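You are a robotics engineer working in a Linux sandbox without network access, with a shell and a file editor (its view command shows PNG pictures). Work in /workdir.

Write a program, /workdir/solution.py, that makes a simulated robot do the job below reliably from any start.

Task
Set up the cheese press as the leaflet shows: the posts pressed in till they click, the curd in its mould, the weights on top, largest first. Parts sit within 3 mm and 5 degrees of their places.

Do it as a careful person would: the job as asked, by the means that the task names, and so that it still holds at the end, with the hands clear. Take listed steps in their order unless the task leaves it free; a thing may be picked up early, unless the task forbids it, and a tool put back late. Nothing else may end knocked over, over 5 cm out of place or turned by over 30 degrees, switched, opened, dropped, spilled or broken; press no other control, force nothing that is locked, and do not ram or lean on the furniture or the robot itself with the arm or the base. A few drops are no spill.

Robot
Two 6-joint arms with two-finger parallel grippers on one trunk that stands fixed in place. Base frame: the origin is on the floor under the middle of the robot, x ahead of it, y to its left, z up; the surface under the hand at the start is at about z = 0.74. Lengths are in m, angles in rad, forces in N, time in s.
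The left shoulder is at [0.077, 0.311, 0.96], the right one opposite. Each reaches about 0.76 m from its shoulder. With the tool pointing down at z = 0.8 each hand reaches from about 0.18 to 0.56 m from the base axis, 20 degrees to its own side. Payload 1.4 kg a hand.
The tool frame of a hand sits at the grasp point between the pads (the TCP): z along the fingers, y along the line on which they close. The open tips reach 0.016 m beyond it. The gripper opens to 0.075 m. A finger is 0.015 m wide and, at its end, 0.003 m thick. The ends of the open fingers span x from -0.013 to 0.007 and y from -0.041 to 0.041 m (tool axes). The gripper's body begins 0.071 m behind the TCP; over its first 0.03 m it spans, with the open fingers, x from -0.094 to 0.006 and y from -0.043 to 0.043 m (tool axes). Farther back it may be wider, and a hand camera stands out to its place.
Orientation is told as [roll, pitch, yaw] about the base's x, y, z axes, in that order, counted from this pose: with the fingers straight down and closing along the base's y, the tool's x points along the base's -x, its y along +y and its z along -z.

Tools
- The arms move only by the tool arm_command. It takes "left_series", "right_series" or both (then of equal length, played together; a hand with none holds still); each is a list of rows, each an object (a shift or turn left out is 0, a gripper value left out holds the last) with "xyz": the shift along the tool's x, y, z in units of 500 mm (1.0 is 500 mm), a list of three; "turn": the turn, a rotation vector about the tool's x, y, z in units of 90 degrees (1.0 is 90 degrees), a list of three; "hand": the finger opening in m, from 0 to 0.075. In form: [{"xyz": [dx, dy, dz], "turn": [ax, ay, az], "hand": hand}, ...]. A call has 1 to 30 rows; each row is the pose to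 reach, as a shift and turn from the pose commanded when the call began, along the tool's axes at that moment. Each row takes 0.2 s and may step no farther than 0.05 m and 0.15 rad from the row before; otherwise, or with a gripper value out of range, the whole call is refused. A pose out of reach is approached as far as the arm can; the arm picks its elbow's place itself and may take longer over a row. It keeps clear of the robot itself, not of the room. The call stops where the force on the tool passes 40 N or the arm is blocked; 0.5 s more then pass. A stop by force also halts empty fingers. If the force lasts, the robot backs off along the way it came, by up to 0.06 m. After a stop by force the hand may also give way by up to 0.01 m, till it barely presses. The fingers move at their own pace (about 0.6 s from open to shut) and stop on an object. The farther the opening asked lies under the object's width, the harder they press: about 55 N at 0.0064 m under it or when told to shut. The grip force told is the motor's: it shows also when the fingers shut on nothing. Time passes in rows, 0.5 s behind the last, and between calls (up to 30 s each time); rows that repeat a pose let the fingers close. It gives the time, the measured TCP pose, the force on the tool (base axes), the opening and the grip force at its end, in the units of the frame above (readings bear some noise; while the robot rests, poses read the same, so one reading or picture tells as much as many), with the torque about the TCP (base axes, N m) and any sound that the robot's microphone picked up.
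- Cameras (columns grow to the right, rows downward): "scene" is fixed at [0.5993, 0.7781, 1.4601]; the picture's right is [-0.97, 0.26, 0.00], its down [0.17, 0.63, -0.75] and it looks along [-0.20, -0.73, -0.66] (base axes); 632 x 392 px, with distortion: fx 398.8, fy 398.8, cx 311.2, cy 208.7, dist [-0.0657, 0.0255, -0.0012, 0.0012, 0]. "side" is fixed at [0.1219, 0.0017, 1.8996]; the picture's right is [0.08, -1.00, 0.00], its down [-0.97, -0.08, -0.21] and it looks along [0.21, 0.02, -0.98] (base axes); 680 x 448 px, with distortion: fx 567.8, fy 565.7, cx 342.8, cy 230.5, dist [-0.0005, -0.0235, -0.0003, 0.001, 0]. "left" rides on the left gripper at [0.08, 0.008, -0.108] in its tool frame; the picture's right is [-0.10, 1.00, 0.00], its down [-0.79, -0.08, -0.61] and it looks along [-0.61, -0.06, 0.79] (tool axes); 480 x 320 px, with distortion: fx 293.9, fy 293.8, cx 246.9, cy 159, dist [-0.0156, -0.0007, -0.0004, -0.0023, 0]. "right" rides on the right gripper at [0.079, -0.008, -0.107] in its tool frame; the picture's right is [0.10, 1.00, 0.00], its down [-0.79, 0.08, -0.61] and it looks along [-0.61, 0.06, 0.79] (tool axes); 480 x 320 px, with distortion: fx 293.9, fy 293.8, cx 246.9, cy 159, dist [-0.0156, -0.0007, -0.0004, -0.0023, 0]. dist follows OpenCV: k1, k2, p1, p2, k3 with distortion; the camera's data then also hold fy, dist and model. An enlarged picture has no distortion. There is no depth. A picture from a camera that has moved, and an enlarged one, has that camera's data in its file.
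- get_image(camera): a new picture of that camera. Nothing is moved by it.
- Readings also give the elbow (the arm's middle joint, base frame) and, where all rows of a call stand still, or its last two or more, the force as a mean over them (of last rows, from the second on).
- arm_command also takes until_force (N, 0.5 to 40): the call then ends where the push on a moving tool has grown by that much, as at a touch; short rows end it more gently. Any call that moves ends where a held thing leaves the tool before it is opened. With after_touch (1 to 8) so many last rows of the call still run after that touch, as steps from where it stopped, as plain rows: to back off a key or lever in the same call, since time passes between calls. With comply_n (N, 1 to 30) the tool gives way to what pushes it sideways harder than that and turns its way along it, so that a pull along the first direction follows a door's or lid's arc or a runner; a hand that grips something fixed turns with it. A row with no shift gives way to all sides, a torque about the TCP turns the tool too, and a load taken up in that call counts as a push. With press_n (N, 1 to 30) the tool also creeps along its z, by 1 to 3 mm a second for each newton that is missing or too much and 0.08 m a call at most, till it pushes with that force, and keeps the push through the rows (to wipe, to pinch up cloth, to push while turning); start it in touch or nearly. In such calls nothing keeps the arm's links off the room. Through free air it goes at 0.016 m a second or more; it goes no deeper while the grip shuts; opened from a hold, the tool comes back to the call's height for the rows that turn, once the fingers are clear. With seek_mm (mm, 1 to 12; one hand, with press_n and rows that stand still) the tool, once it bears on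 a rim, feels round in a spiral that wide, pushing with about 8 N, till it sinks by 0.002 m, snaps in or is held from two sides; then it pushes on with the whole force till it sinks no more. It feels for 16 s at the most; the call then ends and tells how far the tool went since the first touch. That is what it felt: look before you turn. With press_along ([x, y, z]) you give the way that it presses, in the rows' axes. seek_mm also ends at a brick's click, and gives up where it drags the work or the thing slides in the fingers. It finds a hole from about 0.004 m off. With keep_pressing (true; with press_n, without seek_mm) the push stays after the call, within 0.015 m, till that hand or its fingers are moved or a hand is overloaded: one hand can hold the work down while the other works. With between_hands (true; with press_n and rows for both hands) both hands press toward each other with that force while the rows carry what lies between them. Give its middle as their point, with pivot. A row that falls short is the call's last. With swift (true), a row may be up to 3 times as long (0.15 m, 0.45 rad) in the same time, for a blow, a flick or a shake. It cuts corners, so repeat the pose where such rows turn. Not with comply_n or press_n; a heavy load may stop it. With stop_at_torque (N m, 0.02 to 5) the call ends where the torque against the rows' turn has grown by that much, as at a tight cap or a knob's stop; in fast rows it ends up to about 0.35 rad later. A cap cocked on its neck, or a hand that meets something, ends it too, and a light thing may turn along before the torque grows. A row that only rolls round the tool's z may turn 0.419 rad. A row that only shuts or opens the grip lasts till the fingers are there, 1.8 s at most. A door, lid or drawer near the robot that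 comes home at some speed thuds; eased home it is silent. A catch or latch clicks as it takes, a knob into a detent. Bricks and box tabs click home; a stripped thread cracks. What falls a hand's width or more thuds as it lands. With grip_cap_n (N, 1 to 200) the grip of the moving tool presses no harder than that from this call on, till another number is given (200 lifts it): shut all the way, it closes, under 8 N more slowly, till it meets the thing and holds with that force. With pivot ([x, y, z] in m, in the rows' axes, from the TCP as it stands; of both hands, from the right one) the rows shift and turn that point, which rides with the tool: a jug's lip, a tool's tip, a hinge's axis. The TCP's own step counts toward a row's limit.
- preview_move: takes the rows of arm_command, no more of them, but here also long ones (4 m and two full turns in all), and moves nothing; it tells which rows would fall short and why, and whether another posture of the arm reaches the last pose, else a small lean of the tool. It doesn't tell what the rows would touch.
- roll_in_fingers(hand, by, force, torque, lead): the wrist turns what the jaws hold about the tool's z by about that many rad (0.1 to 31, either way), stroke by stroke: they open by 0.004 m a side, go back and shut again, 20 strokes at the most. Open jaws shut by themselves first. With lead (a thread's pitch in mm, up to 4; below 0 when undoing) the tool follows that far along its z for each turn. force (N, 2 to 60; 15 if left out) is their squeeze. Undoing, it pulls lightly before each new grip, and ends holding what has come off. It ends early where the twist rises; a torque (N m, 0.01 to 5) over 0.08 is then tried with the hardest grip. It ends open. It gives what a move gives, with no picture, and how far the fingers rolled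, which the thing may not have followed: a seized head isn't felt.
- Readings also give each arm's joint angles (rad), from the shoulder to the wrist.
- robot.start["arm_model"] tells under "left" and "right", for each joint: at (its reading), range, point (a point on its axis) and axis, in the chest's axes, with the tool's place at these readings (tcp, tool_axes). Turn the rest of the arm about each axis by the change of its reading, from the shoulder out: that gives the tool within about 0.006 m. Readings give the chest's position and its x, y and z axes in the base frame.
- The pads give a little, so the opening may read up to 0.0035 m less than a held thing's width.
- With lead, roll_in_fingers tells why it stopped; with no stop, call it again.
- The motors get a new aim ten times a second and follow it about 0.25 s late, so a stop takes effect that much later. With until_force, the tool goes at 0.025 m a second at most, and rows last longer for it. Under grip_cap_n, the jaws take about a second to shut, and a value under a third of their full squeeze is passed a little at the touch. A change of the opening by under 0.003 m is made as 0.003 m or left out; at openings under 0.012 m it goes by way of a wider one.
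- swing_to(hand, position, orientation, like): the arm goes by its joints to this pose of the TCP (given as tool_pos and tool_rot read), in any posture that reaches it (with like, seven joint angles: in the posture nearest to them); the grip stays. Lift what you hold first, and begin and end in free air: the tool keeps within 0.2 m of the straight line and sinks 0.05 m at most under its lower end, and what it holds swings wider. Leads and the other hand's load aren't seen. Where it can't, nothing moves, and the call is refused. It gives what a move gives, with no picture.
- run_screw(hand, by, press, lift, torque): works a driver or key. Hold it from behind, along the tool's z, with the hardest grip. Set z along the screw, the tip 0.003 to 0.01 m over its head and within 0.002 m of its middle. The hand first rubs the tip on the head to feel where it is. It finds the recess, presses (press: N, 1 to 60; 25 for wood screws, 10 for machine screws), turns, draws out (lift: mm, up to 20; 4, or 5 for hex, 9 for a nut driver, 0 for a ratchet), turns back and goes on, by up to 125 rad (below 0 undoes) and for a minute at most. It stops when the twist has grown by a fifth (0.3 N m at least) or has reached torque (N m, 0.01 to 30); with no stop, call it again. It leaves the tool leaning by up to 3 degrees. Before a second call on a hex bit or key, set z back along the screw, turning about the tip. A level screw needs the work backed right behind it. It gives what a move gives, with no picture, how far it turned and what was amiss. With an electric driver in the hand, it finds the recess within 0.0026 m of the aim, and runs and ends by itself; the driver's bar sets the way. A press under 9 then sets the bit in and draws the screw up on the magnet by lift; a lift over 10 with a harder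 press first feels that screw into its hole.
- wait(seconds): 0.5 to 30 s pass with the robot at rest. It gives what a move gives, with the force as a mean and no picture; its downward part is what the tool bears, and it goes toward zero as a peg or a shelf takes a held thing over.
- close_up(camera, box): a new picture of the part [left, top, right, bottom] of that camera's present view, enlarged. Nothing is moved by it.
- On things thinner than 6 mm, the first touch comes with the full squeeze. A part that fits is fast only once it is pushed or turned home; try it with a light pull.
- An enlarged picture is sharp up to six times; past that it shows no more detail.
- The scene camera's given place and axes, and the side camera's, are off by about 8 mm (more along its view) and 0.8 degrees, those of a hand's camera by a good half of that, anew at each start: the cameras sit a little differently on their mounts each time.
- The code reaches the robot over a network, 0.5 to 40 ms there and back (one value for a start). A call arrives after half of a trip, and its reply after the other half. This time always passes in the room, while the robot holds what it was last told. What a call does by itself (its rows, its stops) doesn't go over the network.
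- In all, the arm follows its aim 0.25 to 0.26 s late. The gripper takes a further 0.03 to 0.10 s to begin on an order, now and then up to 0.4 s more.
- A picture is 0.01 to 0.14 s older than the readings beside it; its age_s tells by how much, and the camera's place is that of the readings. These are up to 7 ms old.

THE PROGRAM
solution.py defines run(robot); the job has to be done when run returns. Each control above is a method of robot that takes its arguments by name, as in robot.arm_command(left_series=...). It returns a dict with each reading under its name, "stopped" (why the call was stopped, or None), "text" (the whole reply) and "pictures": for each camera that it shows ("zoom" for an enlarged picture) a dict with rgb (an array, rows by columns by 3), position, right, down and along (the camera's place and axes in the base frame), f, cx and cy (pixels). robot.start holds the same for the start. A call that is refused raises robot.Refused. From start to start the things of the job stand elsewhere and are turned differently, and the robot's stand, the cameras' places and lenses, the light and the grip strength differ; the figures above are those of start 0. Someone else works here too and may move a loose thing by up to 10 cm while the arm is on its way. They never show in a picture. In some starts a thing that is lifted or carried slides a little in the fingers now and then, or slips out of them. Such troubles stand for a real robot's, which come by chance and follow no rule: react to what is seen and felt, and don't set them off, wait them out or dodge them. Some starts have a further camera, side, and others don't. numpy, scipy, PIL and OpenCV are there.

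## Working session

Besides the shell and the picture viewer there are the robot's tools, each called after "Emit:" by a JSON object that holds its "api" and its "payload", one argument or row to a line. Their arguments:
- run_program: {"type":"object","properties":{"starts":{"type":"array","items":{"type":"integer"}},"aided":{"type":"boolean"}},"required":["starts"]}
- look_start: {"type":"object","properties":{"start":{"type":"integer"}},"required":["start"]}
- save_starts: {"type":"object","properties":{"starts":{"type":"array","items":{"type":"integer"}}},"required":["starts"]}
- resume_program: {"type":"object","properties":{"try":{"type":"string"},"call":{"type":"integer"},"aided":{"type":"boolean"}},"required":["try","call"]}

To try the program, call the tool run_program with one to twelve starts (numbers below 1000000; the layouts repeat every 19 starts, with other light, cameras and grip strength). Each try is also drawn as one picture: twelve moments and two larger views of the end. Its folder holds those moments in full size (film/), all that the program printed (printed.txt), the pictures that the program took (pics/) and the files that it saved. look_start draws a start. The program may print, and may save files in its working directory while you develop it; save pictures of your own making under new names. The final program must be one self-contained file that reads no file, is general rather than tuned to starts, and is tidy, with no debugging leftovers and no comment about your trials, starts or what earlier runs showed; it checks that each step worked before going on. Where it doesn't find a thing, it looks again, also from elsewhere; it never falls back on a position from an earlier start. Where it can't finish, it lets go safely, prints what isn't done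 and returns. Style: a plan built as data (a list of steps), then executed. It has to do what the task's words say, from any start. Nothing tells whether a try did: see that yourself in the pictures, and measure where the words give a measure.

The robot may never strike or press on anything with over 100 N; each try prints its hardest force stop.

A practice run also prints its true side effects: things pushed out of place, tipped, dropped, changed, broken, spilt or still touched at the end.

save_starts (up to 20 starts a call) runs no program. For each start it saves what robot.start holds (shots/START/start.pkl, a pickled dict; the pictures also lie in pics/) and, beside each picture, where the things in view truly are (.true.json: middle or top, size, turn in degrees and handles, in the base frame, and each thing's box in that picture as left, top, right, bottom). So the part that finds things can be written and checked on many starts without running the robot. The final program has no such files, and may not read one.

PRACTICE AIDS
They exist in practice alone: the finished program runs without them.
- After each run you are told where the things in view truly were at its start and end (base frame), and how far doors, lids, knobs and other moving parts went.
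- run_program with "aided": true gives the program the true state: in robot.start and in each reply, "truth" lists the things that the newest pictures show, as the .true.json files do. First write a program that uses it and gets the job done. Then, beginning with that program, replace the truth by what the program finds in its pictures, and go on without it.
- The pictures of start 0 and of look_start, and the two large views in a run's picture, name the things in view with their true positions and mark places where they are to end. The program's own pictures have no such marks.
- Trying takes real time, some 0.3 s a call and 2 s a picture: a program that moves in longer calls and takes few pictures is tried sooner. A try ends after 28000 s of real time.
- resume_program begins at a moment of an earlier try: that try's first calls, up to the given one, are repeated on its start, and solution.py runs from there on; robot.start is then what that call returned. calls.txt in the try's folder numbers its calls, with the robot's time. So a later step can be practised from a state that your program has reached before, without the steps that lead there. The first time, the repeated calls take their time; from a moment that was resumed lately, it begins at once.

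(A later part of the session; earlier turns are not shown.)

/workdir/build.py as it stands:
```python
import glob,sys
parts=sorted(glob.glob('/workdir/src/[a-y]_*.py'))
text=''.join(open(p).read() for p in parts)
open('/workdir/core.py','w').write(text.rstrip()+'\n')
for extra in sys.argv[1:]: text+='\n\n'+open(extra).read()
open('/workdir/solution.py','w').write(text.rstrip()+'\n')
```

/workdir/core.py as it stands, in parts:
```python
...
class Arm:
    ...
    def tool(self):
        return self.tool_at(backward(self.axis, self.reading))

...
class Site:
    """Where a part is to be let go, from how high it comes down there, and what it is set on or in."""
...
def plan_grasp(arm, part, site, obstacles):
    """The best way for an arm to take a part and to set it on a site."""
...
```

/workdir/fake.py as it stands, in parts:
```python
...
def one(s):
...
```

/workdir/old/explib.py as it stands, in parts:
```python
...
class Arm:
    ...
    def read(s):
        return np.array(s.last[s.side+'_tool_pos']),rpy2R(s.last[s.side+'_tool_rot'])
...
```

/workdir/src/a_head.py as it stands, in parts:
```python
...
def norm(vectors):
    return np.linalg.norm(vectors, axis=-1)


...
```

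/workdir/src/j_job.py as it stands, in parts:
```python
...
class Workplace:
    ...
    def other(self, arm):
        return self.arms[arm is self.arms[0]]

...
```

```bash
cd /workdir; cat src/j_job.py
```

```text
# ---------------------------------------------------------------- the plan

@dataclass(frozen=True)
class Put:
    """Bring a part to its seat. Heights and places are in millimetres."""
    part: str
    guide: str        # the part that centres it
    seat: tuple       # where its foot ends, in the guide's frame
    mouth: float      # how high over the seat its foot is when it meets the guide
    drop: float = 0   # how high over the seat it is let go

    def __str__(self):
        return f'put the {self.part} in its place'


@dataclass(frozen=True)
class Press:
    """Push a part down till it clicks."""
    part: str

    def __str__(self):
        return f'press {self.part} in till it clicks'


def leaflet_steps(holes):
    steps = [Put('dish', 'base', (0, 0, 29), mouth=6),
             Put('mould', 'dish', (0, 0, 4), mouth=7),
             Put('curd', 'mould', (0, 0, 3.5), mouth=53, drop=34),
             Put('follower', 'mould', (0, 0, 40.5), mouth=16),
             Put('pusher', 'follower', (0, 0, 9), mouth=18)]
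    for number, hole in enumerate(holes, 1):
        steps += [Put(f'post {number}', 'base', (*hole, 16.5), mouth=19), Press(f'post {number}')]
    return steps + [Put('plate', 'base', (0, 0, 114.5), mouth=40),
                    Put('large weight', 'plate', (0, 0, 14), mouth=86),
                    Put('middle weight', 'plate', (0, 0, 40.3), mouth=60),
                    Put('small weight', 'plate', (0, 0, 66.6), mouth=34)]


ROUND_PARTS = [{DISH: 'dish'}, {MOULD: 'mould'}, {CURD: 'curd'}, {FOLLOWER: 'follower'}, {PUSHER: 'pusher'},
               {LARGE: 'large weight', MIDDLE: 'middle weight', SMALL: 'small weight'}]

# Stations from which the table is surveyed: radius, bearing, roll, tilt.
SURVEY = [(0.2, 65, -75, -5), (0.24, 40, -40, -5), (0.33, 35, 0, 3), (0.33, 20, 0, 20), (0.33, -10, 0, 20),
          (0.33, -40, 0, 20), (0.33, -35, 0, 3), (0.33, 0, 0, 3), (0.24, -5, 0, -3), (0.25, -50, -30, -5),
          (0.22, -35, 85, -5), (0.2, 10, 80, -5)]
REST = (0.22, 35, 0, 0)

# Views of the base for the calibration: distance, roll, tilt.
CALIBRATION = [(0.30, -70, 15), (0.38, -40, 35), (0.29, -10, 0), (0.36, 20, 25), (0.29, 75, 5), (0.36, 55, 35),
               (0.42, 0, 40), (0.25, 0, 20)]

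PARTS_LAYER = Thing(box((170, 1000), (-800, 800), (700, 790)), np.eye(4))
POSTS_LAYER = Thing(box((170, 1000), (-800, 800), (700, 890)), np.eye(4))
IN_FINGERS = spread((2, 0.7, 2), (1.5, 4, 1.5))


# ---------------------------------------------------------------- knowing the table

class Workplace:
    """The two arms and what they know of the table."""

    def __init__(self, robot):
        self.arms = [Arm(robot, 'left'), Arm(robot, 'right')]
        self.things = {}
        self.fixtures = [FLOOR, PLATFORM]
        self.seated = []    # the parts on the base
        self.vacated = []   # flat places that parts have been taken from

    @property
    def base(self):
        return self.things['base']

    @property
    def obstacles(self):
        return self.fixtures + list(self.things.values())

    @property
    def scenery(self):
        return [PLATFORM] + list(self.things.values())

    def other(self, arm):
        return self.arms[arm is self.arms[0]]

    def note(self, *args):
        pass

    @contextmanager
    def keeping_high(self):
        """Stay above anything that may stand on the table."""
        self.fixtures.append(POSTS_LAYER)
        try:
            yield
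        finally:
            self.fixtures.remove(POSTS_LAYER)

    def go(self, arm, goal):
        arm.move(*path_to(arm, goal, self.obstacles + [PARTS_LAYER], self.other(arm)))

    def rest(self, arm):
        if norm(arm.miss(arm.station(*REST)) * LEVERS) > 0.02:
            self.go(arm, arm.station(*REST))

    def regard(self, arm, target, distance, heading, tilt):
        """Bring a camera to where it sees a target, about as asked; tell whether it could."""
        tools = vantages(arm, target, distance, heading, tilt, self.obstacles + [PARTS_LAYER], self.other(arm))
        if len(tools):
            self.go(arm, tools[0])
        return len(tools) > 0

    def survey(self, arm, shift=0):
        views = []
        for radius, bearing, roll, tilt in SURVEY:
            tool = arm.station(radius, bearing + shift, roll, tilt)
            if arm.leeway(tool) > 0.02 and hand_room(tool[None], OPEN, self.obstacles)[0] > 0.025:
                self.go(arm, tool)
                views.append(arm.look())
        self.rest(arm)
        return views

    def learn(self):
        """Survey the table, calibrate the arms on the base, and find the parts."""
        for arm in self.arms:
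            arm.move(arm.station(*REST))
        surveys = {arm: self.survey(arm) for arm in self.arms}
        sightings, base = [], None

        def sight(arm, view):
            nonlocal base
            arm.locate(view)
            if base is None or len(outline(Thing(BASE, base), view, [PLATFORM])[0]) > 60:
                sighting = sight_base(arm, view, base)
                if sighting:
                    sightings.append(sighting)
                    base = calibrate(self.arms, sightings)

        for arm, views in surveys.items():
            for view in views:
                sight(arm, view)
        if base is None:
            raise Trouble('the base is not found')
        with self.keeping_high():
            for arm, views in surveys.items():
                closer = []
                for distance, roll, tilt in CALIBRATION:
                    target = apply(base, Z * BASE.height)
                    if self.regard(arm, target, distance, arm.bearing(target) + arm.outward * roll * DEG, tilt * DEG):
                        closer.append(arm.look())
                        sight(arm, closer[-1])
                self.rest(arm)
                sightings += filter(None, [sight_fingers(arm, views + closer)])
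        self.things['base'] = Thing(BASE, calibrate(self.arms, sightings))
        self.take_stock([arm.locate(view) for arm, views in surveys.items() for view in views])
        far = max(thing.place[0] for name, thing in self.things.items() if name in ('rack', 'base')) / MM + 45
        self.fixtures.append(Thing(Convex([(x, y, z) for y in (-300, 300) for x, z in (
            (far, 740), (far + 135, 1010), (far + 400, 1010), (far + 400, 740))]), np.eye(4)))

    def take_stock(self, views):
        """Look in the views for the parts whose places are not known."""
        if 'rack' not in self.things:
            found = find_rack(views, self.scenery)
            if found:
                self.things['rack'] = found[0]
                self.things.update({f'post {number}': post for number, post in enumerate(found[1], 1)})
        if 'plate' not in self.things:
            found = find_plate(views, self.scenery)
            if found:
                self.things['plate'] = found
        for names in ROUND_PARTS:
            shapes = [shape for shape, name in names.items() if name not in self.things]
            self.things.update({names[shape]: thing for shape, thing in find_round(shapes, views, self.scenery).items()})

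    def search(self, name):
        """Find a part that is not where it was: first near there, then all over the table."""
        lost = self.things.pop(name, None)
        with self.keeping_high():
            if lost:
                near, views = np.r_[lost.place[:2], BOARD], []
                for arm in sorted(self.arms, key=lambda arm: norm(near - arm.axis)):
                    self.rest(self.other(arm))
                    for roll in (-50, 0, 50):
                        if self.regard(arm, near, 0.36, arm.bearing(near) + roll * DEG, 5 * DEG):
                            views.append(arm.look())
                    self.take_stock(views)
                    self.note('searched', name, views)
                    if name in self.things:
                        return
            for shift in (12, -8):
                for arm in self.arms:
                    self.rest(arm)
                self.take_stock([view for arm in self.arms for view in self.survey(arm, shift)])
                if name in self.things:
                    return
        raise NotFound(f'the {name} is not to be found')

    def spot(self, part, views, reach):
        """Measure a part anew near where it was; tell whether it is there."""
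        others = [thing for thing in self.scenery if thing is not part]
        start = pose(slide(part, views[0], others, 2 * reach)) @ part.pose
        starts = [start, part.pose]
        if part.shape in COLOURS:
            starts += leanings(start, part.shape, 15 * DEG)
        quality, found = fit_from(starts, part.shape, views, others, 5, reach)
        self.note('spot', quality, part, found, colour_match(found, views, others) if part.shape in COLOURS else 1)
        if quality < 0.6:
            return False
        if part.shape is not PLATE:
            found.pose = pose(found.place, swing(part.pose[:3, 2], found.pose[:3, 2]) @ part.pose[:3, :3])
        part.pose = found.pose
        return True


# ---------------------------------------------------------------- the work

class Worker(Workplace):
    """Carries out the steps."""

    def do(self, step):
        """Carry out a step, and try again where it goes wrong."""
        action = {Put: self.put, Press: self.press}[type(step)]
        for _ in range(6):
            try:
                return action(step)
            except NotFound:
                raise
            except Trouble as trouble:
                print(f'{step.part}: {trouble}')
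                self.note('trouble', str(trouble))
                self.back_off()
        raise Trouble(f'could not {step}')

    def back_off(self):
        """Raise the hands that are low, with what they hold."""
        for arm in self.arms:
            if not arm.held and arm.opening < OPEN - 0.005:
                arm.set_fingers(arm.opening + 0.012)
            if arm.tool[2, 3] < 0.97:
                arm.move(above(arm, arm.tool, arm.tool[2, 3] + 0.06), pace=0.5)

    def seat(self, step):
        return pose(apply(self.things[step.guide].pose, np.array(step.seat) * MM), self.base.pose[:3, :3])

    def site(self, step):
        return Site(raised(self.seat(step), step.drop * MM), (step.mouth - step.drop + 20) * MM,
                    [self.base] + self.seated, step.part == 'plate')

    def put(self, step):
        arm = next((arm for arm in self.arms if arm.held), None)
        if not arm:
            arm, view = self.look_over(step.part, self.site(step))
            part = self.things[step.part]
            if norm(part.place - self.seat(step)[:3, 3]) < 0.008 and self.inspect(arm, step):
                return
            self.grasp(plan_grasp(arm, part, self.site(step), self.obstacles), part, view)
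            self.lift(arm)
        self.bring(arm, step)
        self.let_go(arm)
        if not self.inspect(arm, step):
            raise Trouble('it does not sit as it should')

    # ------------------------------------------------------------ taking a part

    def look_over(self, name, site):
        """Look at a part from above with the arm that suits it best; give that arm and its view."""
        for _ in range(3):
            part = self.things.get(name)
            if part:
                grasp = max((plan_grasp(arm, part, site, self.obstacles) for arm in self.arms), key=lambda g: g.score)
                arm, tool = grasp.arm, part.pose @ grasp.tool
                self.note('grasp', grasp)
                self.rest(self.other(arm))
                arm.drift = np.eye(4)
                if self.regard(arm, part.middle, 0.24 + part.shape.size, np.arctan2(-tool[0, 1], tool[1, 1]), 10 * DEG):
                    view = arm.look(apply(part.pose, part.shape.skin * 1.5))
                    if self.spot(part, [view], 6 * MM):
                        return arm, view
            self.search(name)
        raise Trouble('it is not seen well enough')

    def grasp(self, grasp, part, *views):
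        """Come down on a part, looking at it on the way, and shut the fingers on it."""
        arm, hold = grasp.arm, HOLDS[part.shape]
        self.note('grasp', grasp)
        if grasp.score < 0:
            raise Trouble('there is no way to take it')
        arm.set_fingers(hold.opening * MM)
        self.go(arm, raised(part.pose @ grasp.tool, 0.055))
        for heights in ((0.025, 0), (0,)):
            if not self.spot(part, [arm.look(apply(part.pose, part.shape.skin * 1.2)), *views], 3 * MM):
                raise Trouble('it is not where it was')
            for height in heights:
                goal = raised(part.pose @ grasp.tool, height)
                if norm(arm.miss(goal)[:3]) > 1.5 * MM:
                    arm.settle(goal, 1.5 * MM, 1.5 * MM + 0.1 * height, tries=4)
        arm.set_fingers(0, grip_cap_n=hold.force)
        self.note('closed', arm)
        if not max(hold.width - 5, 1) < arm.opening / MM < hold.width + 3:
            arm.set_fingers(hold.opening * MM)
            raise Trouble('the fingers did not shut on it')
        arm.held, arm.grip = part, inv(arm.tool) @ part.pose
        arm.grip[1, 3] += inv(grasp.tool)[1, 3] - arm.grip[1, 3]

    def lift(self, arm):
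        part, start = arm.held, arm.held.pose
        arm.settle(raised(arm.tool, 0.055), 4 * MM, 5 * MM, tries=3)
        self.check_grip(arm, arm.look(apply(part.pose, part.shape.skin * 1.2)))
        if lean(start) < 4 * DEG and part.shape is not POST and start[2, 3] < BOARD + 0.006:
            self.vacated.append(start[:3, 3])

    def check_grip(self, arm, view):
        """See how the part lies in the fingers; it may have slid or turned."""
        part, others, tool = arm.held, [thing for thing in self.scenery if thing is not arm.held], arm.tool

        def fitted(start):
            thing = Thing(part.shape, start)
            return fit([thing], [view], [Freedom([thing], tool, IN_FINGERS)], others, 3 * MM).quality(thing), thing

        quality, found = fitted(tool @ arm.grip)
        slid = along_axis(found, [view], others, np.arange(-40, 7, 1.5) * MM)
        if abs(slid) > 2 * MM:
            quality, found = max((quality, found), fitted(found.pose @ pose(Z * slid)), key=by_score)
        if quality < 0.6:
            quality, found = max([(quality, found)] + [
                fitted(tool @ pose(axes=about(Y, angle * DEG)) @ inv(tool) @ raised(tool @ arm.grip, -fall * MM))
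                for angle in (-24, -12, 0, 12, 24) for fall in (0, 6, 12)], key=by_score)
        self.note('grip', arm, quality, found, slid)
        if quality < 0.45 or arm.opening / MM < HOLDS[part.shape].width - 7:
            arm.held = None
            raise Trouble('it is not in the fingers')
        part.pose, arm.grip = found.pose, inv(tool) @ found.pose

    # ------------------------------------------------------------ seating it

    def post_watcher(self, arm, part, mouth, tool):
        """Bring the idle hand to where it sees a part at its guide's mouth past the working hand."""
        watcher, target = self.other(arm), mouth[:3, 3]
        blocks = [(thing, 2 * MM) for thing in self.scenery + [Thing(arm.hand.shape, tool)] if thing is not part]
        points = apply(raised(mouth, 5 * MM), part.shape.skin)
        tools = vantages(watcher, target, 0.32, watcher.bearing(target), 30 * DEG, self.obstacles, arm, tool)[:120]
        own = target - apply(tool, arm.mount[:3, 3])

        def worth(rank):
            eye = apply(tools[rank], watcher.mount[:3, 3])
            across = norm(np.cross(own, target - eye)) / norm(own) / norm(target - eye)
            return unhidden(points, eye, blocks, np.ones(len(points), bool)).mean() + across - 0.002 * rank

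        if len(tools):
            self.go(watcher, tools[max(range(len(tools)), key=worth)])

    def measure(self, arm, step, reach):
        """Look with both hands; correct what is known of the hands, the part and its guide. Give the part's quality."""
        watcher, part, guide = self.other(arm), self.things[step.part], self.things[step.guide]
        points = np.vstack([apply(thing.pose, thing.shape.skin) for thing in (part, self.base)])
        hand, views = arm.hand, [arm.look(points), watcher.look(points)]
        before = [view.pose for view in views]
        freedoms = [Freedom([views[0], hand], hand.pose, spread(2, 0.4)), Freedom([views[1]], before[1], spread(2, 0.3))]
        if arm.held:
            self.check_grip(arm, views[0])
            freedoms[0].members.append(part)
            freedoms.append(Freedom([part], hand.pose, IN_FINGERS))
        else:
            part.pose = raised(part.pose, along_axis(part, views, self.scenery + [hand], np.arange(-9, 40, 1.5) * MM))
            freedoms.append(loose(part, 2, 3))
        things = [part, self.base]
        if guide is not self.base:
            things.append(guide)
            freedoms.append(loose(guide, 0.7, 0.3))
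        match = fit(things, views, freedoms, self.scenery + [hand], reach)
        self.note('measure', arm, step, match, things, views, hand)
        for each, view, told in zip((arm, watcher), views, before):
            each.drift = view.pose @ inv(told) @ each.drift
        if arm.held:
            arm.grip = inv(hand.pose) @ part.pose
        return match.quality(part)

    def bring(self, arm, step):
        """Carry the part over its seat, line it up, and lower it into its guide."""
        part = arm.held
        spin, score = plan_spin(arm, self.site(step), self.obstacles)
        self.note('spin', score)

        def tool_at(height, aside=(0, 0)):
            return pose(np.r_[aside, height] * MM) @ self.seat(step) @ spin @ inv(arm.grip)

        def offset():
            return (part.place - self.seat(step)[:3, 3]) / MM

        self.post_watcher(arm, part, raised(self.seat(step), step.mouth * MM), tool_at(step.mouth))
        self.go(arm, tool_at(step.mouth + 22))
        self.measure(arm, step, 5 * MM)
        for _ in range(4):
            self.note('settled', arm.settle(tool_at(step.mouth + 4), 0.8 * MM, 2 * MM, tries=6))
            self.measure(arm, step, 2 * MM)
            if norm(offset()[:2]) < 1.1 and lean(part.pose) < 1.5 * DEG:
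                break
        heights = np.linspace(step.mouth - 4, step.drop, 1 + int((step.mouth - step.drop) / 14))
        for height in [*heights[:-1], step.drop]:
            last = height == step.drop
            miss = arm.settle(tool_at(height), (0.9 if last else 1.5) * MM, (1.5 if last else 4) * MM, tries=2 + last)
            self.note('down', arm, step)
            for radius in (2.5, 4.5):
                if miss[2] < -4 * MM:
                    ring = radius * circle(1, 0, 8)[0][:, :2]
                    arm.move(*(tool_at(height, aside) for aside in ring), tool_at(height))
                    miss = arm.miss(tool_at(height))
                    self.note('wiggled', arm, step)
            if miss[2] < -7 * MM:
                break
        self.measure(arm, step, 2 * MM)
        if offset()[2] > step.drop * 1.2 + 3.5:
            arm.lead = np.zeros(6)
            raise Trouble('it does not go into its place')

    def let_go(self, arm):
        """Open the fingers, and rise from the part."""
        part, arm.held = arm.held, None
        arm.set_fingers(HOLDS[part.shape].release * MM)
        arm.lead = np.zeros(6)
        arm.move(above(arm, arm.tool, arm.tool[2, 3] + 0.045), pace=0.5)

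    def inspect(self, arm, step):
        """Tell whether a part sits in its place."""
        part = self.things[step.part]
        part.pose = raised(part.pose, self.seat(step)[2, 3] - part.place[2])
        quality = self.measure(arm, step, 2.5 * MM)
        offset = part.place - self.seat(step)[:3, 3]
        sits = quality > 0.45 and norm(offset[:2]) < 3.5 * MM and abs(offset[2]) < 3 * MM and lean(part.pose) < 6 * DEG
        if sits:
            self.seated.append(part)
        return sits

    # ------------------------------------------------------------ pressing it home

    def press(self, step):
        post = self.things[step.part]
        site = Site(post.pose, 0.01, [self.base] + self.seated, aligned=True)
        grasp = max((plan_grasp(arm, post, site, self.obstacles) for arm in self.arms), key=lambda g: g.score)
        arm = grasp.arm
        self.grasp(grasp, post)
        goal, lead, arm.sounds = pose(post.place) @ pose(axes=swing(post.pose[:3, 2], Z) @ post.pose[:3, :3]) @ inv(arm.grip), arm.lead, ''
        push = jacobian(arm.axis, arm.joints_for(goal)).T @ np.r_[-Z, 0 * Z] / STIFFNESS
        try:
            for force in (8, 7, 6, 5, 4, 4, 3, 3, 3, 3, 3, 3):
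                arm.lead = arm.lead + force * push
                arm.move(goal, pace=0.5, rows=3)
                self.note('pressing', arm, goal)
                if arm.sounds:
                    break
                arm.correct(goal, arm.miss(goal) * [1, 1, 0, 1, 1, 1])
            arm.lead = lead
            arm.move(goal, pace=0.5)
        except Stopped:
            pass
        self.let_go(arm)
        if not arm.sounds:
            raise Trouble('it did not click')


def run(robot):
    worker = Worker(robot)
    worker.learn()
    worker.note('learnt')
    holes = sorted(HOLES, key=lambda hole: -norm(apply(worker.base.pose, np.r_[hole, 0] * MM) - worker.arms[0].axis))
    for step in leaflet_steps(holes):
        worker.note('step', step)
        worker.do(step)
    for arm in worker.arms:
        worker.rest(arm)
```

```bash
cd /workdir; cat tplan.py replay.py dev.py lay.py | head -220; ls runs; ls shots | head -50
```

```text
from dev import *
import lay,time,sys,multiprocessing as mp
cv2.setNumThreads(1)
SH={'base':BASE,'dish':DISH,'mould':MOULD,'curd':CURD,'follower':FOLLOWER,'pusher':PUSHER,'plate':PLATE,'large':LARGE,'middle':MIDDLE,'small':SMALL}
def world(s,rng=None):
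    th=lay.things(s);W={}
    for n,sh in SH.items():
        t=[t for t in th if n in t['name']][0];h=t['size'][2] if n=='plate' else 2*sh.middle[2]
        R=about(Z,t['yaw']*DEG)
        if t['tilt']:
            b=[b for b in th if ('left' if n in('dish','mould','curd','follower','pusher') else 'right')+' cheese board' in b['name']][0]
            d=np.array(t['centre'][:2])-b['centre'][:2];e=np.abs(d)-[.125,.14];w=np.eye(3)[e.argmax()]*np.sign(d[e.argmax()])
            R=turn(np.cross(Z,w)*t['tilt']*DEG)
        W[n]=Thing(sh,pose(np.array(t['centre'])-R[:,2]*h/2,R),n)
    P=sorted([t['centre'] for t in th if 'post' in t['name']],key=lambda c:c[1])
    for i,c in enumerate(P): W[f'post{i}']=Thing(POST,pose([*c[:2],BOARD]),f'post{i}')
    W['rack']=Thing(RACK,pose([*np.mean(P,0)[:2],BOARD]),'rack')
    return W
def one(s):
    st=pickle.load(open(f'shots/{s}/start.pkl','rb'));arms={k:Arm(Stub(st),k) for k in('left','right')};W=world(s);B=W['base'].pose;o=f'{s:2d}';t=time.time()
    holes=sorted(HOLES,key=lambda h:-norm(apply(B,np.r_[h,0]*MM)-arms['left'].axis))
    steps=[('dish','left',(0,0,29),26,0),('mould','left',(0,0,33),38,0),('curd','left',(0,0,35),40,35),('follower','left',(0,0,72),37,0),('pusher','left',(0,0,79),40,0)]+[(f'post{i}','left',(*h,10),45,0) for i,h in enumerate(holes)]+[('plate','right',(0,0,111),55,0),('large','right',(0,0,125),100,0),('middle','right',(0,0,151),75,0),('small','right',(0,0,178),50,0)]
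    hosts=[W['base']]
    for n,side,seat,rise,drop in steps:
        S=B@pose(np.array(seat)*MM);g=plan_grasp(arms[side],W[n],raised(S,drop*MM),rise*MM,list(W.values())+[PLATFORM,FLOOR],hosts+([W['rack']] if 0 else []))
        q=arms[side].joints_for(g.source@g.tool);q2=arms[side].joints_for(S@g.spin@g.tool)
        o+=f' {n[:2]} {g.score:.1f}/{np.arcsin(g.tool[0,2])/DEG:.0f}'+'!'*int(g.score<0.4)
        W[n].pose=S@g.spin if n!='plate' else S;hosts.append(W[n])
    return o+f' t{time.time()-t:.0f}'
if __name__=='__main__':
    with mp.Pool(2) as P:
        for l in P.map(one,range(19)): print(l)
"""Replay a logged run through a solution file. usage: replay(run, sol, hook); fits are recorded in FITS with the call number."""
import pickle,glob,os,sys,copy,numpy as np,types,cv2
from PIL import Image
class Done(BaseException): pass
class Replayer:
    class Refused(Exception): pass
    def __init__(s,run,until=10**9):
        d=pickle.load(open(f'{run}/log.pkl','rb'));s.start=d['start'];s.log=d['calls'];s.calls=[];s.until=until
        files=sorted(glob.glob(f'{run}/pics/*_zoom.png'),key=lambda f:int(os.path.basename(f).split('_')[0]));k=0
        for name,kw,r in s.log:
            if name=='close_up' and 'pictures' in r: r['pictures']['zoom']['file']=files[k];k+=1
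    def __getattr__(s,name):
        def call(**kw):
            i=len(s.calls)
            if i>=min(len(s.log),s.until): raise Done
            n,k,r=s.log[i]
            if n!=name: print('DIVERGED at',i+1,n,name);raise Done
            s.calls.append(0)
            if 'refused' in r: raise s.Refused(r['refused'])
            if n=='close_up':
                p=dict(r['pictures']['zoom']);p['rgb']=np.array(Image.open(p['file']).convert('RGB'));return dict(r,pictures={'zoom':p})
            return r
        return call
def module(path):
    src=open(path).read()
    if 'import pickle as _pickle' in src: src=src[:src.index('import pickle as _pickle')]
    m=types.ModuleType('sol');sys.modules['sol']=m;exec(compile(src,path,'exec'),m.__dict__);return m
def record(run,sol,until=10**9,since=0):
    m=module(sol);r=Replayer(run,until);F=[];fit=m.fit
    def snap(xs): return [copy.copy(x) for x in xs]
    def spy(things,views,freedoms,others=(),reach=0.005):
        if len(r.calls)<since: return fit(things,views,freedoms,others,reach)
        before=snap(things),snap(views);match=fit(things,views,freedoms,others,reach)
        F.append(dict(call=len(r.calls),who=sys._getframe(1).f_code.co_name,before=before,things=snap(things),views=snap(views),others=snap([o for o in others if o not in things]),q=[match.quality(t) for t in things]));return match
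    m.fit=spy
    try: m.run(r)
    except Done: pass
    except Exception as e: print('ended:',repr(e))
    return m,F,r
def paint(m,f,i,scale=1,crop=None):
    v=f['views'][i];im=cv2.resize(v.rgb,None,fx=scale,fy=scale,interpolation=cv2.INTER_CUBIC)
    for t in f['things']:
        for p in m.outline(t,v,f['others']+f['things'])[1]: cv2.circle(im,tuple(np.round(((p+0.5)*scale-0.5)*16).astype(int).tolist()),12,(255,0,255),-1,cv2.LINE_AA,4)
    if crop is not None:
        c=((v.project(crop[0])+.5)*scale).astype(int);h=crop[1];im=np.pad(im,((h,h),(h,h),(0,0)))[c[1]:c[1]+2*h,c[0]:c[0]+2*h]
    return im
import pickle,glob,os,numpy as np
from PIL import Image
from core import *
np.set_printoptions(precision=2,suppress=True,linewidth=190)
def load(run):
    d=pickle.load(open(f'{run}/log.pkl','rb'));files=sorted(glob.glob(f'{run}/pics/*_zoom.png'),key=lambda f:int(os.path.basename(f).split('_')[0]));k=0
    for name,kw,r in d['calls']:
        if name=='close_up' and 'pictures' in r: r['pictures']['zoom']['file']=files[k];k+=1
    return d
def picture(r):
    p=dict(r['pictures']['zoom']);p['rgb']=np.array(Image.open(p['file']).convert('RGB'));return p
class Stub:
    def __init__(s,start): s.start=start
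def views_of(d):
    arms={s:Arm(Stub(d['start']),s) for s in('left','right')};out={s:[] for s in arms}
    for name,kw,r in d['calls']:
        if name=='close_up':
            a=arms[kw['camera']];v=View(picture(r));v.joints=backward(a.axis,v.pose@inv(a.told_mount));v.hand=a.hand.shape;out[a.side].append(a.locate(v))
        elif 'left_tool_pos' in r:
            for a in arms.values(): a.take(r)
    return arms,out
def draw(view,things,others=(),scale=1,color=(255,0,255)):
    im=cv2.resize(view.rgb,None,fx=scale,fy=scale,interpolation=cv2.INTER_CUBIC)
    for t in things:
        for p in outline(t,view,list(others)+list(things))[1]: cv2.circle(im,tuple(np.round(((p+0.5)*scale-0.5)*16).astype(int).tolist()),12,color,-1,cv2.LINE_AA,4)
    return im
def sheet(ims,cols,out='v/a.png',labels=None,scale=1):
    h=max(i.shape[0] for i in ims);w=max(i.shape[1] for i in ims)
    ims=[np.ascontiguousarray(np.pad(i,((0,h-i.shape[0]),(0,w-i.shape[1]),(0,0)))) for i in ims]
    if labels:
        for i,l in zip(ims,labels): cv2.putText(i,str(l),(3,14),0,0.45,(255,0,0),1,cv2.LINE_AA)
    ims+=[ims[0]*0]*(-len(ims)%cols)
    M=np.vstack([np.hstack(ims[i:i+cols]) for i in range(0,len(ims),cols)])
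    Image.fromarray(cv2.resize(M,None,fx=scale,fy=scale,interpolation=cv2.INTER_AREA)).save('/workdir/'+out)
def true_thing(start,name,i=0):
    return [t for t in start['truth'] if name in t['name']][i]
def calibrated(run,cal=pickle.load(open('/workdir/cal.pkl','rb'))):
    d=load(run);arms,V=views_of(d);S,A,base=cal[run]
    for k,a in arms.items():
        a.errors,a.mount,a.stand=A[k]
        for v in V[k]: a.locate(v)
    b=true_thing(d['start'],'base');yaw=np.arctan2(base[1,0],base[0,0]);yaw+=np.radians((b['yaw']-np.degrees(yaw)+90)%180-90)
    d['toworld']=base@inv(pose([*b['centre'][:2],TABLE],about(Z,yaw)));d['base']=base
    return d,arms,V
RUNS=sorted(glob.glob('runs/00[67]_*'))
import json,pickle,numpy as np
def things(s):
    th={}
    for c in ['scene','side','left','right']:
        try: d=json.load(open(f'/workdir/shots/{s}/pics/000_{c}.true.json'))
        except FileNotFoundError: continue
        for t in d['things']: th[(t['name'],tuple(t['centre']))]=t
    return list(th.values())
002_start4
003_start0
004_start0
004_start1
004_start7
005_start0
006_start20
006_start21
006_start22
007_start23
007_start24
007_start25
007_start27
007_start28
007_start29
007_start30
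007_start31
007_start34
007_start35
007_start36
007_start37
008_start38
008_start40
008_start42
008_start48
009_start40
010_start40
010_start41
0
1
10
11
12
13
14
15
16
17
18
19
2
3
4
5
6
7
8
9
```

View /workdir/start0/pics/000_scene.png

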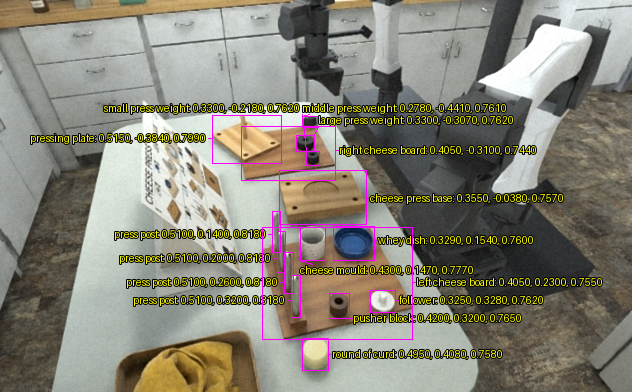

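View /workdir/start0/pics/000_side.png

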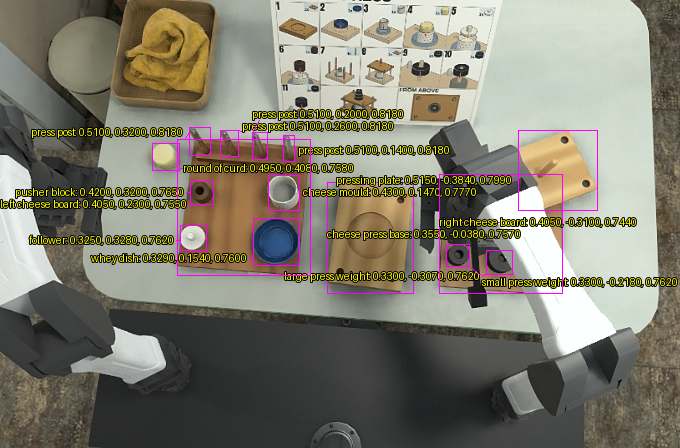

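```bash
cd /workdir; python - <<'E'
import re
p='src/j_job.py';s=open(p).read()
s=s.replace("""                grasp = max((plan_grasp(arm, part, site, self.obstacles) for arm in self.arms), key=lambda g: g.score)
                arm, tool""","""                grasp = self.choose_grasp(part, site)
                arm, tool""")
s=s.replace("""    def look_over(self, name, site):""","""    def choose_grasp(self, part, site):
        \"\"\"The nearer arm's grasp, unless it is poor and the other arm has a better one.\"\"\"
        nearer = min(self.arms, key=lambda arm: norm(part.place - arm.axis))
        grasp = plan_grasp(nearer, part, site, self.obstacles)
        if grasp.score < 0.3:
            farther = plan_grasp(self.other(nearer), part, site, self.obstacles)
            return farther if farther.score > grasp.score + 0.2 else grasp
        return grasp

    def look_over(self, name, site):""")
s=s.replace("""        site = Site(post.pose, 0.01, [self.base] + self.seated, aligned=True)
        grasp = max((plan_grasp(arm, post, site, self.obstacles) for arm in self.arms), key=lambda g: g.score)
        arm = grasp.arm
""","""        site = Site(post.pose, 0.01, [self.base] + self.seated, aligned=True)
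        arm = min(self.arms, key=lambda arm: norm(post.place - arm.tool[:3, 3]))
        grasp = plan_grasp(arm, post, site, self.obstacles)
""")
open(p,'w').write(s)
E
python build.py devlog.py; OMP_NUM_THREADS=1 timeout 550 python fake.py "range(19)"
```

```text
0 [] calls 302 t 15
1 ['small weight trouble the left arm finds no free way', 'FAIL could not put the small weight in its place'] calls 290 t 18
2 [] calls 300 t 11
3 [] calls 304 t 13
4 [] calls 304 t 16
5 [] calls 302 t 12
6 [] calls 301 t 10
7 [] calls 301 t 14
8 [] calls 301 t 13
9 [] calls 302 t 18
10 [] calls 301 t 13
11 [] calls 304 t 13
12 [] calls 302 t 17
13 [] calls 302 t 15
14 [] calls 303 t 17
15 [] calls 302 t 15
16 [] calls 304 t 19
17 ['post 1 trouble the right arm finds no free way', 'FAIL could not put the post 1 in its place'] calls 100 t 6
18 [] calls 302 t 12
```

Emit:
{"api": "run_program", "payload": {
  "starts": [57,59,60,61,62,63],
  "aided": true
}}

```text
start 57: the program ran to its end; ended at 403 s after 282 calls; force stops 0; side effects: none; picture: runs/011_start57/film.png
truly, at the start (base frame, m): cheese press base middle [0.355, -0.038, 0.757], turned 177.0 degrees; whey dish middle [0.329, 0.154, 0.76], turned 76.0 degrees; cheese mould middle [0.43, 0.147, 0.777], turned -90.0 degrees; round of curd middle [0.495, 0.408, 0.758], turned 69.0 degrees; follower middle [0.325, 0.328, 0.762], turned -54.0 degrees; pusher block middle [0.42, 0.32, 0.765], turned -103.0 degrees; pressing plate middle [0.515, -0.384, 0.799], turned 115.0 degrees; large press weight middle [0.33, -0.307, 0.762], turned -90.0 degrees; middle press weight middle [0.278, -0.441, 0.761], turned 25.0 degrees; small press weight middle [0.33, -0.218, 0.762], turned -90.0 degrees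; press post middle [0.51, 0.32, 0.818], turned -90.0 degrees; press post middle [0.51, 0.26, 0.818], turned -90.0 degrees; press post middle [0.51, 0.2, 0.818], turned -90.0 degrees; press post middle [0.51, 0.14, 0.818], turned -90.0 degrees; right cheese board middle [0.405, -0.31, 0.744], turned -90.0 degrees; left cheese board middle [0.405, 0.23, 0.755], turned -90.0 degrees
truly, at the end (base frame, m): cheese press base middle [0.355, -0.038, 0.757], turned 177.0 degrees; whey dish middle [0.355, -0.039, 0.78], turned 49.0 degrees; cheese mould middle [0.356, -0.04, 0.801], turned -129.0 degrees; round of curd middle [0.357, -0.041, 0.795], turned -3.0 degrees; follower middle [0.325, 0.328, 0.762], turned -54.0 degrees; pusher block middle [0.42, 0.32, 0.765], turned -103.0 degrees; pressing plate middle [0.515, -0.384, 0.799], turned 115.0 degrees; large press weight middle [0.33, -0.307, 0.762], turned -90.0 degrees; middle press weight middle [0.278, -0.441, 0.761], turned 25.0 degrees; small press weight middle [0.33, -0.218, 0.762], turned -90.0 degrees; press post middle [0.51, 0.32, 0.818], turned -90.0 degrees; press post middle [0.51, 0.26, 0.818], turned -90.0 degrees; press post middle [0.51, 0.2, 0.818], turned -90.0 degrees; press post middle [0.51, 0.14, 0.818], turned -90.0 degrees; right cheese board middle [0.405, -0.31, 0.744], turned -90.0 degrees; left cheese board middle [0.405, 0.23, 0.755], turned -90.0 degrees
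mould: it is not where it was
curd: it does not sit as it should
curd: the fingers did not shut on it
curd: the fingers did not shut on it
curd: the fingers did not shut on it
curd: the fingers did not shut on it
curd: the fingers did not shut on it
CRASH on.py", line 1719, in run
    worker.do(step)
    ~~~~~~~~~^^^^^^
  File "solution.py", line 1474, in do
    raise Trouble(f'could not {step}')
<run_path>.Trouble: could not put the curd in its place

calls 282 real 446 cpu 67

start 59: the program ran to its end; ended at 708 s after 526 calls; force stops 0; side effects: none; picture: runs/011_start59/film.png
truly, at the start (base frame, m): cheese press base middle [0.43, -0.002, 0.757], turned -76.0 degrees; whey dish middle [0.425, 0.215, 0.76], turned -90.0 degrees; cheese mould middle [0.53, 0.197, 0.777], turned -90.0 degrees; round of curd middle [0.531, 0.385, 0.767], turned 40.0 degrees; follower middle [0.399, 0.37, 0.762], turned -13.0 degrees; pusher block middle [0.525, 0.259, 0.765], turned 2.0 degrees; pressing plate middle [0.581, -0.349, 0.799], turned 177.0 degrees; large press weight middle [0.426, -0.27, 0.762], turned -89.0 degrees; middle press weight middle [0.356, -0.376, 0.761], turned -11.0 degrees; small press weight middle [0.424, -0.181, 0.762], turned -89.0 degrees; press post middle [0.61, 0.37, 0.818], turned -90.0 degrees; press post middle [0.61, 0.31, 0.818], turned -90.0 degrees; press post middle [0.61, 0.25, 0.818], turned -90.0 degrees; press post middle [0.61, 0.19, 0.818], turned -90.0 degrees; right cheese board middle [0.501, -0.271, 0.744], turned -89.0 degrees; left cheese board middle [0.505, 0.28, 0.755], turned -90.0 degrees
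truly, at the end (base frame, m): cheese press base middle [0.429, -0.002, 0.757], turned -76.0 degrees; whey dish middle [0.43, -0.003, 0.78], turned -119.0 degrees; cheese mould middle [0.431, -0.003, 0.801], turned -101.0 degrees; round of curd middle [0.432, -0.003, 0.795], turned -6.0 degrees; follower middle [0.431, -0.003, 0.827], turned -59.0 degrees; pusher block middle [0.431, -0.003, 0.839], turned -30.0 degrees; pressing plate middle [0.581, -0.349, 0.799], turned 177.0 degrees; large press weight middle [0.426, -0.27, 0.762], turned -89.0 degrees; middle press weight middle [0.356, -0.376, 0.761], turned -11.0 degrees; small press weight middle [0.424, -0.181, 0.762], turned -89.0 degrees; press post middle [0.61, 0.37, 0.818], turned -90.0 degrees; press post middle [0.61, 0.31, 0.818], turned -97.0 degrees; press post middle [0.398, -0.094, 0.825], turned -129.0 degrees; press post middle [0.499, -0.069, 0.825], turned -113.0 degrees; right cheese board middle [0.501, -0.271, 0.744], turned -89.0 degrees; left cheese board middle [0.505, 0.28, 0.755], turned -90.0 degrees
curd: it is not where it was
post 3: it slipped out of the left hand
post 3: it is not where it was
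CRASH ook_over
    self.search(name)
    ~~~~~~~~~~~^^^^^^
  File "solution.py", line 1438, in search
    raise NotFound(f'the {name} is not to be found')
<run_path>.NotFound: the post 3 is not to be found

calls 526 real 721 cpu 68

start 60: the program ran to its end; ended at 792 s after 590 calls; force stops 0; side effects: none; picture: runs/011_start60/film.png
truly, at the start (base frame, m): cheese press base middle [0.359, -0.107, 0.757], turned -119.0 degrees; whey dish middle [0.325, 0.115, 0.76], turned -90.0 degrees; cheese mould middle [0.43, 0.097, 0.777], turned -90.0 degrees; round of curd middle [0.49, 0.322, 0.764], turned 174.0 degrees; follower middle [0.322, 0.287, 0.762], turned 14.0 degrees; pusher block middle [0.413, 0.188, 0.765], turned 149.0 degrees; pressing plate middle [0.468, -0.383, 0.799], turned -91.0 degrees; large press weight middle [0.246, -0.431, 0.758], turned 71.0 degrees; middle press weight middle [0.329, -0.47, 0.762], turned -91.0 degrees; small press weight middle [0.333, -0.288, 0.762], turned -91.0 degrees; press post middle [0.51, 0.27, 0.818], turned -90.0 degrees; press post middle [0.51, 0.21, 0.818], turned -90.0 degrees; press post middle [0.51, 0.15, 0.818], turned -90.0 degrees; press post middle [0.51, 0.09, 0.818], turned -90.0 degrees; right cheese board middle [0.406, -0.382, 0.744], turned -91.0 degrees; left cheese board middle [0.405, 0.18, 0.755], turned -90.0 degrees
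truly, at the end (base frame, m): cheese press base middle [0.359, -0.107, 0.757], turned -119.0 degrees; whey dish middle [0.359, -0.107, 0.78], turned -111.0 degrees; cheese mould middle [0.359, -0.108, 0.801], turned -118.0 degrees; round of curd middle [0.358, -0.108, 0.795], turned 58.0 degrees; follower middle [0.359, -0.109, 0.827], turned -37.0 degrees; pusher block middle [0.359, -0.109, 0.839], turned 109.0 degrees; pressing plate middle [0.468, -0.383, 0.799], turned -91.0 degrees; large press weight middle [0.246, -0.431, 0.758], turned 71.0 degrees; middle press weight middle [0.329, -0.47, 0.762], turned -91.0 degrees; small press weight middle [0.333, -0.288, 0.762], turned -91.0 degrees; press post middle [0.51, 0.27, 0.818], turned -90.0 degrees; press post middle [0.51, 0.21, 0.818], turned -90.0 degrees; press post middle [0.51, 0.15, 0.818], turned -90.0 degrees; press post middle [0.417, -0.202, 0.769], turned 75.0 degrees; right cheese board middle [0.406, -0.382, 0.744], turned -91.0 degrees; left cheese board middle [0.405, 0.18, 0.755], turned -90.0 degrees
post 1: it does not go into its place
post 1: it does not go into its place
post 1: it does not sit as it should
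CRASH ook_over
    self.search(name)
    ~~~~~~~~~~~^^^^^^
  File "solution.py", line 1438, in search
    raise NotFound(f'the {name} is not to be found')
<run_path>.NotFound: the post 1 is not to be found

calls 590 real 847 cpu 67

start 61: the program ran to its end; ended at 434 s after 304 calls; force stops 0; side effects: none; picture: runs/011_start61/film.png
truly, at the start (base frame, m): cheese press base middle [0.363, 0.017, 0.757], turned -100.0 degrees; whey dish middle [0.261, 0.223, 0.76], turned 47.0 degrees; cheese mould middle [0.38, 0.197, 0.777], turned -90.0 degrees; round of curd middle [0.489, 0.455, 0.758], turned -121.0 degrees; follower middle [0.24, 0.373, 0.762], turned -170.0 degrees; pusher block middle [0.367, 0.334, 0.765], turned -85.0 degrees; pressing plate middle [0.417, -0.26, 0.799], turned -90.0 degrees; large press weight middle [0.264, -0.31, 0.762], turned 81.0 degrees; middle press weight middle [0.266, -0.393, 0.76], turned -113.0 degrees; small press weight middle [0.28, -0.168, 0.762], turned -90.0 degrees; press post middle [0.46, 0.37, 0.818], turned -90.0 degrees; press post middle [0.46, 0.31, 0.818], turned -90.0 degrees; press post middle [0.46, 0.25, 0.818], turned -90.0 degrees; press post middle [0.46, 0.19, 0.818], turned -90.0 degrees; right cheese board middle [0.355, -0.26, 0.744], turned -90.0 degrees; left cheese board middle [0.355, 0.28, 0.755], turned -90.0 degrees
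truly, at the end (base frame, m): cheese press base middle [0.363, 0.017, 0.757], turned -100.0 degrees; whey dish middle [0.364, 0.017, 0.78], turned 32.0 degrees; cheese mould middle [0.365, 0.018, 0.801], turned -116.0 degrees; round of curd middle [0.365, 0.017, 0.795], turned 179.0 degrees; follower middle [0.24, 0.373, 0.762], turned -170.0 degrees; pusher block middle [0.367, 0.334, 0.765], turned -85.0 degrees; pressing plate middle [0.417, -0.26, 0.799], turned -90.0 degrees; large press weight middle [0.264, -0.31, 0.762], turned 81.0 degrees; middle press weight middle [0.266, -0.393, 0.76], turned -113.0 degrees; small press weight middle [0.28, -0.168, 0.762], turned -90.0 degrees; press post middle [0.46, 0.37, 0.818], turned -90.0 degrees; press post middle [0.46, 0.31, 0.818], turned -90.0 degrees; press post middle [0.46, 0.25, 0.818], turned -90.0 degrees; press post middle [0.46, 0.19, 0.818], turned -90.0 degrees; cheese press leaflet middle [0.645, -0.03, 0.873], turned -81.0 degrees; left cheese board middle [0.355, 0.28, 0.755], turned -90.0 degrees
curd: it does not sit as it should
curd: the fingers did not shut on it
curd: the fingers did not shut on it
curd: the fingers did not shut on it
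curd: the fingers did not shut on it
curd: the fingers did not shut on it
CRASH on.py", line 1719, in run
    worker.do(step)
    ~~~~~~~~~^^^^^^
  File "solution.py", line 1474, in do
    raise Trouble(f'could not {step}')
<run_path>.Trouble: could not put the curd in its place

calls 304 real 476 cpu 65

start 62: the program ran to its end; ended at 955 s after 738 calls; force stops 3, the hardest at 42 N; side effects: none; picture: runs/011_start62/film.png
truly, at the start (base frame, m): cheese press base middle [0.44, 0.047, 0.757], turned -107.0 degrees; whey dish middle [0.426, 0.258, 0.76], turned -90.0 degrees; cheese mould middle [0.531, 0.24, 0.777], turned -90.0 degrees; round of curd middle [0.576, 0.495, 0.758], turned 1.0 degrees; follower middle [0.395, 0.406, 0.762], turned 23.0 degrees; pusher block middle [0.531, 0.328, 0.765], turned -90.0 degrees; pressing plate middle [0.568, -0.229, 0.799], turned -84.0 degrees; large press weight middle [0.45, -0.231, 0.762], turned -72.0 degrees; middle press weight middle [0.346, -0.292, 0.758], turned 154.0 degrees; small press weight middle [0.423, -0.151, 0.762], turned -84.0 degrees; press post middle [0.611, 0.412, 0.818], turned -90.0 degrees; press post middle [0.611, 0.352, 0.818], turned -90.0 degrees; press post middle [0.611, 0.292, 0.818], turned -90.0 degrees; press post middle [0.611, 0.232, 0.818], turned -90.0 degrees; right cheese board middle [0.507, -0.235, 0.744], turned -84.0 degrees; left cheese board middle [0.506, 0.323, 0.755], turned -90.0 degrees
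truly, at the end (base frame, m): cheese press base middle [0.438, 0.046, 0.757], turned -108.0 degrees; whey dish middle [0.439, 0.047, 0.78], turned -123.0 degrees; cheese mould middle [0.44, 0.046, 0.801], turned -120.0 degrees; round of curd middle [0.441, 0.045, 0.795], turned -56.0 degrees; follower middle [0.44, 0.046, 0.827], turned -27.0 degrees; pusher block middle [0.44, 0.046, 0.838], turned -123.0 degrees; pressing plate middle [0.438, 0.047, 0.904], turned -108.0 degrees; large press weight middle [0.438, 0.048, 0.881], turned -44.0 degrees; middle press weight middle [0.438, 0.048, 0.908], turned -170.0 degrees; small press weight middle [0.439, 0.047, 0.934], turned -65.0 degrees; press post middle [0.414, 0.141, 0.825], turned -117.0 degrees; press post middle [0.363, -0.015, 0.825], turned -137.0 degrees; press post middle [0.513, 0.108, 0.825], turned -114.0 degrees; press post middle [0.462, -0.048, 0.825], turned -123.0 degrees; left cheese board middle [0.506, 0.323, 0.755], turned -90.0 degrees; right cheese board middle [0.507, -0.235, 0.744], turned -84.0 degrees
dish: it is not where it was
post 4: it did not click
post 4: it did not click
calls 738 real 1021 cpu 85

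start 63: the program ran to its end; ended at 573 s after 414 calls; force stops 0; side effects: none; picture: runs/011_start63/film.png
truly, at the start (base frame, m): cheese press base middle [0.525, 0.01, 0.757], turned -90.0 degrees; whey dish middle [0.374, 0.139, 0.758], turned 160.0 degrees; cheese mould middle [0.53, 0.197, 0.777], turned -90.0 degrees; round of curd middle [0.53, 0.422, 0.764], turned -112.0 degrees; follower middle [0.453, 0.378, 0.762], turned -179.0 degrees; pusher block middle [0.518, 0.269, 0.765], turned 150.0 degrees; pressing plate middle [0.574, -0.262, 0.799], turned -91.0 degrees; large press weight middle [0.437, -0.256, 0.762], turned -91.0 degrees; middle press weight middle [0.348, -0.322, 0.758], turned -140.0 degrees; small press weight middle [0.439, -0.167, 0.762], turned -91.0 degrees; press post middle [0.61, 0.37, 0.818], turned -90.0 degrees; press post middle [0.61, 0.31, 0.818], turned -90.0 degrees; press post middle [0.61, 0.25, 0.818], turned -90.0 degrees; press post middle [0.61, 0.19, 0.818], turned -90.0 degrees; right cheese board middle [0.512, -0.261, 0.744], turned -91.0 degrees; left cheese board middle [0.505, 0.28, 0.755], turned -90.0 degrees
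truly, at the end (base frame, m): cheese press base middle [0.525, 0.01, 0.757], turned -90.0 degrees; whey dish middle [0.526, 0.009, 0.78], turned -125.0 degrees; cheese mould middle [0.526, 0.009, 0.801], turned -121.0 degrees; round of curd middle [0.527, 0.009, 0.795], turned -156.0 degrees; follower middle [0.526, 0.009, 0.827], turned 144.0 degrees; pusher block middle [0.527, 0.009, 0.839], turned 127.0 degrees; pressing plate middle [0.574, -0.262, 0.799], turned -91.0 degrees; large press weight middle [0.437, -0.256, 0.762], turned -91.0 degrees; middle press weight middle [0.348, -0.322, 0.758], turned -140.0 degrees; small press weight middle [0.439, -0.167, 0.762], turned -91.0 degrees; press post middle [0.61, 0.37, 0.818], turned -90.0 degrees; press post middle [0.61, 0.31, 0.818], turned -90.0 degrees; press post middle [0.61, 0.25, 0.818], turned -90.0 degrees; press post middle [0.578, -0.072, 0.826], turned -84.0 degrees; cheese press leaflet middle [0.787, -0.004, 0.873], turned -86.0 degrees; right cheese board middle [0.512, -0.261, 0.744], turned -91.0 degrees
post 1: it did not click
post 1: it did not click
post 1: it did not click
post 1: it did not click
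post 1: it did not click
post 1: it did not click
CRASH ", line 1719, in run
    worker.do(step)
    ~~~~~~~~~^^^^^^
  File "solution.py", line 1474, in do
    raise Trouble(f'could not {step}')
<run_path>.Trouble: could not press post 1 in till it clicks

calls 414 real 632 cpu 64
```

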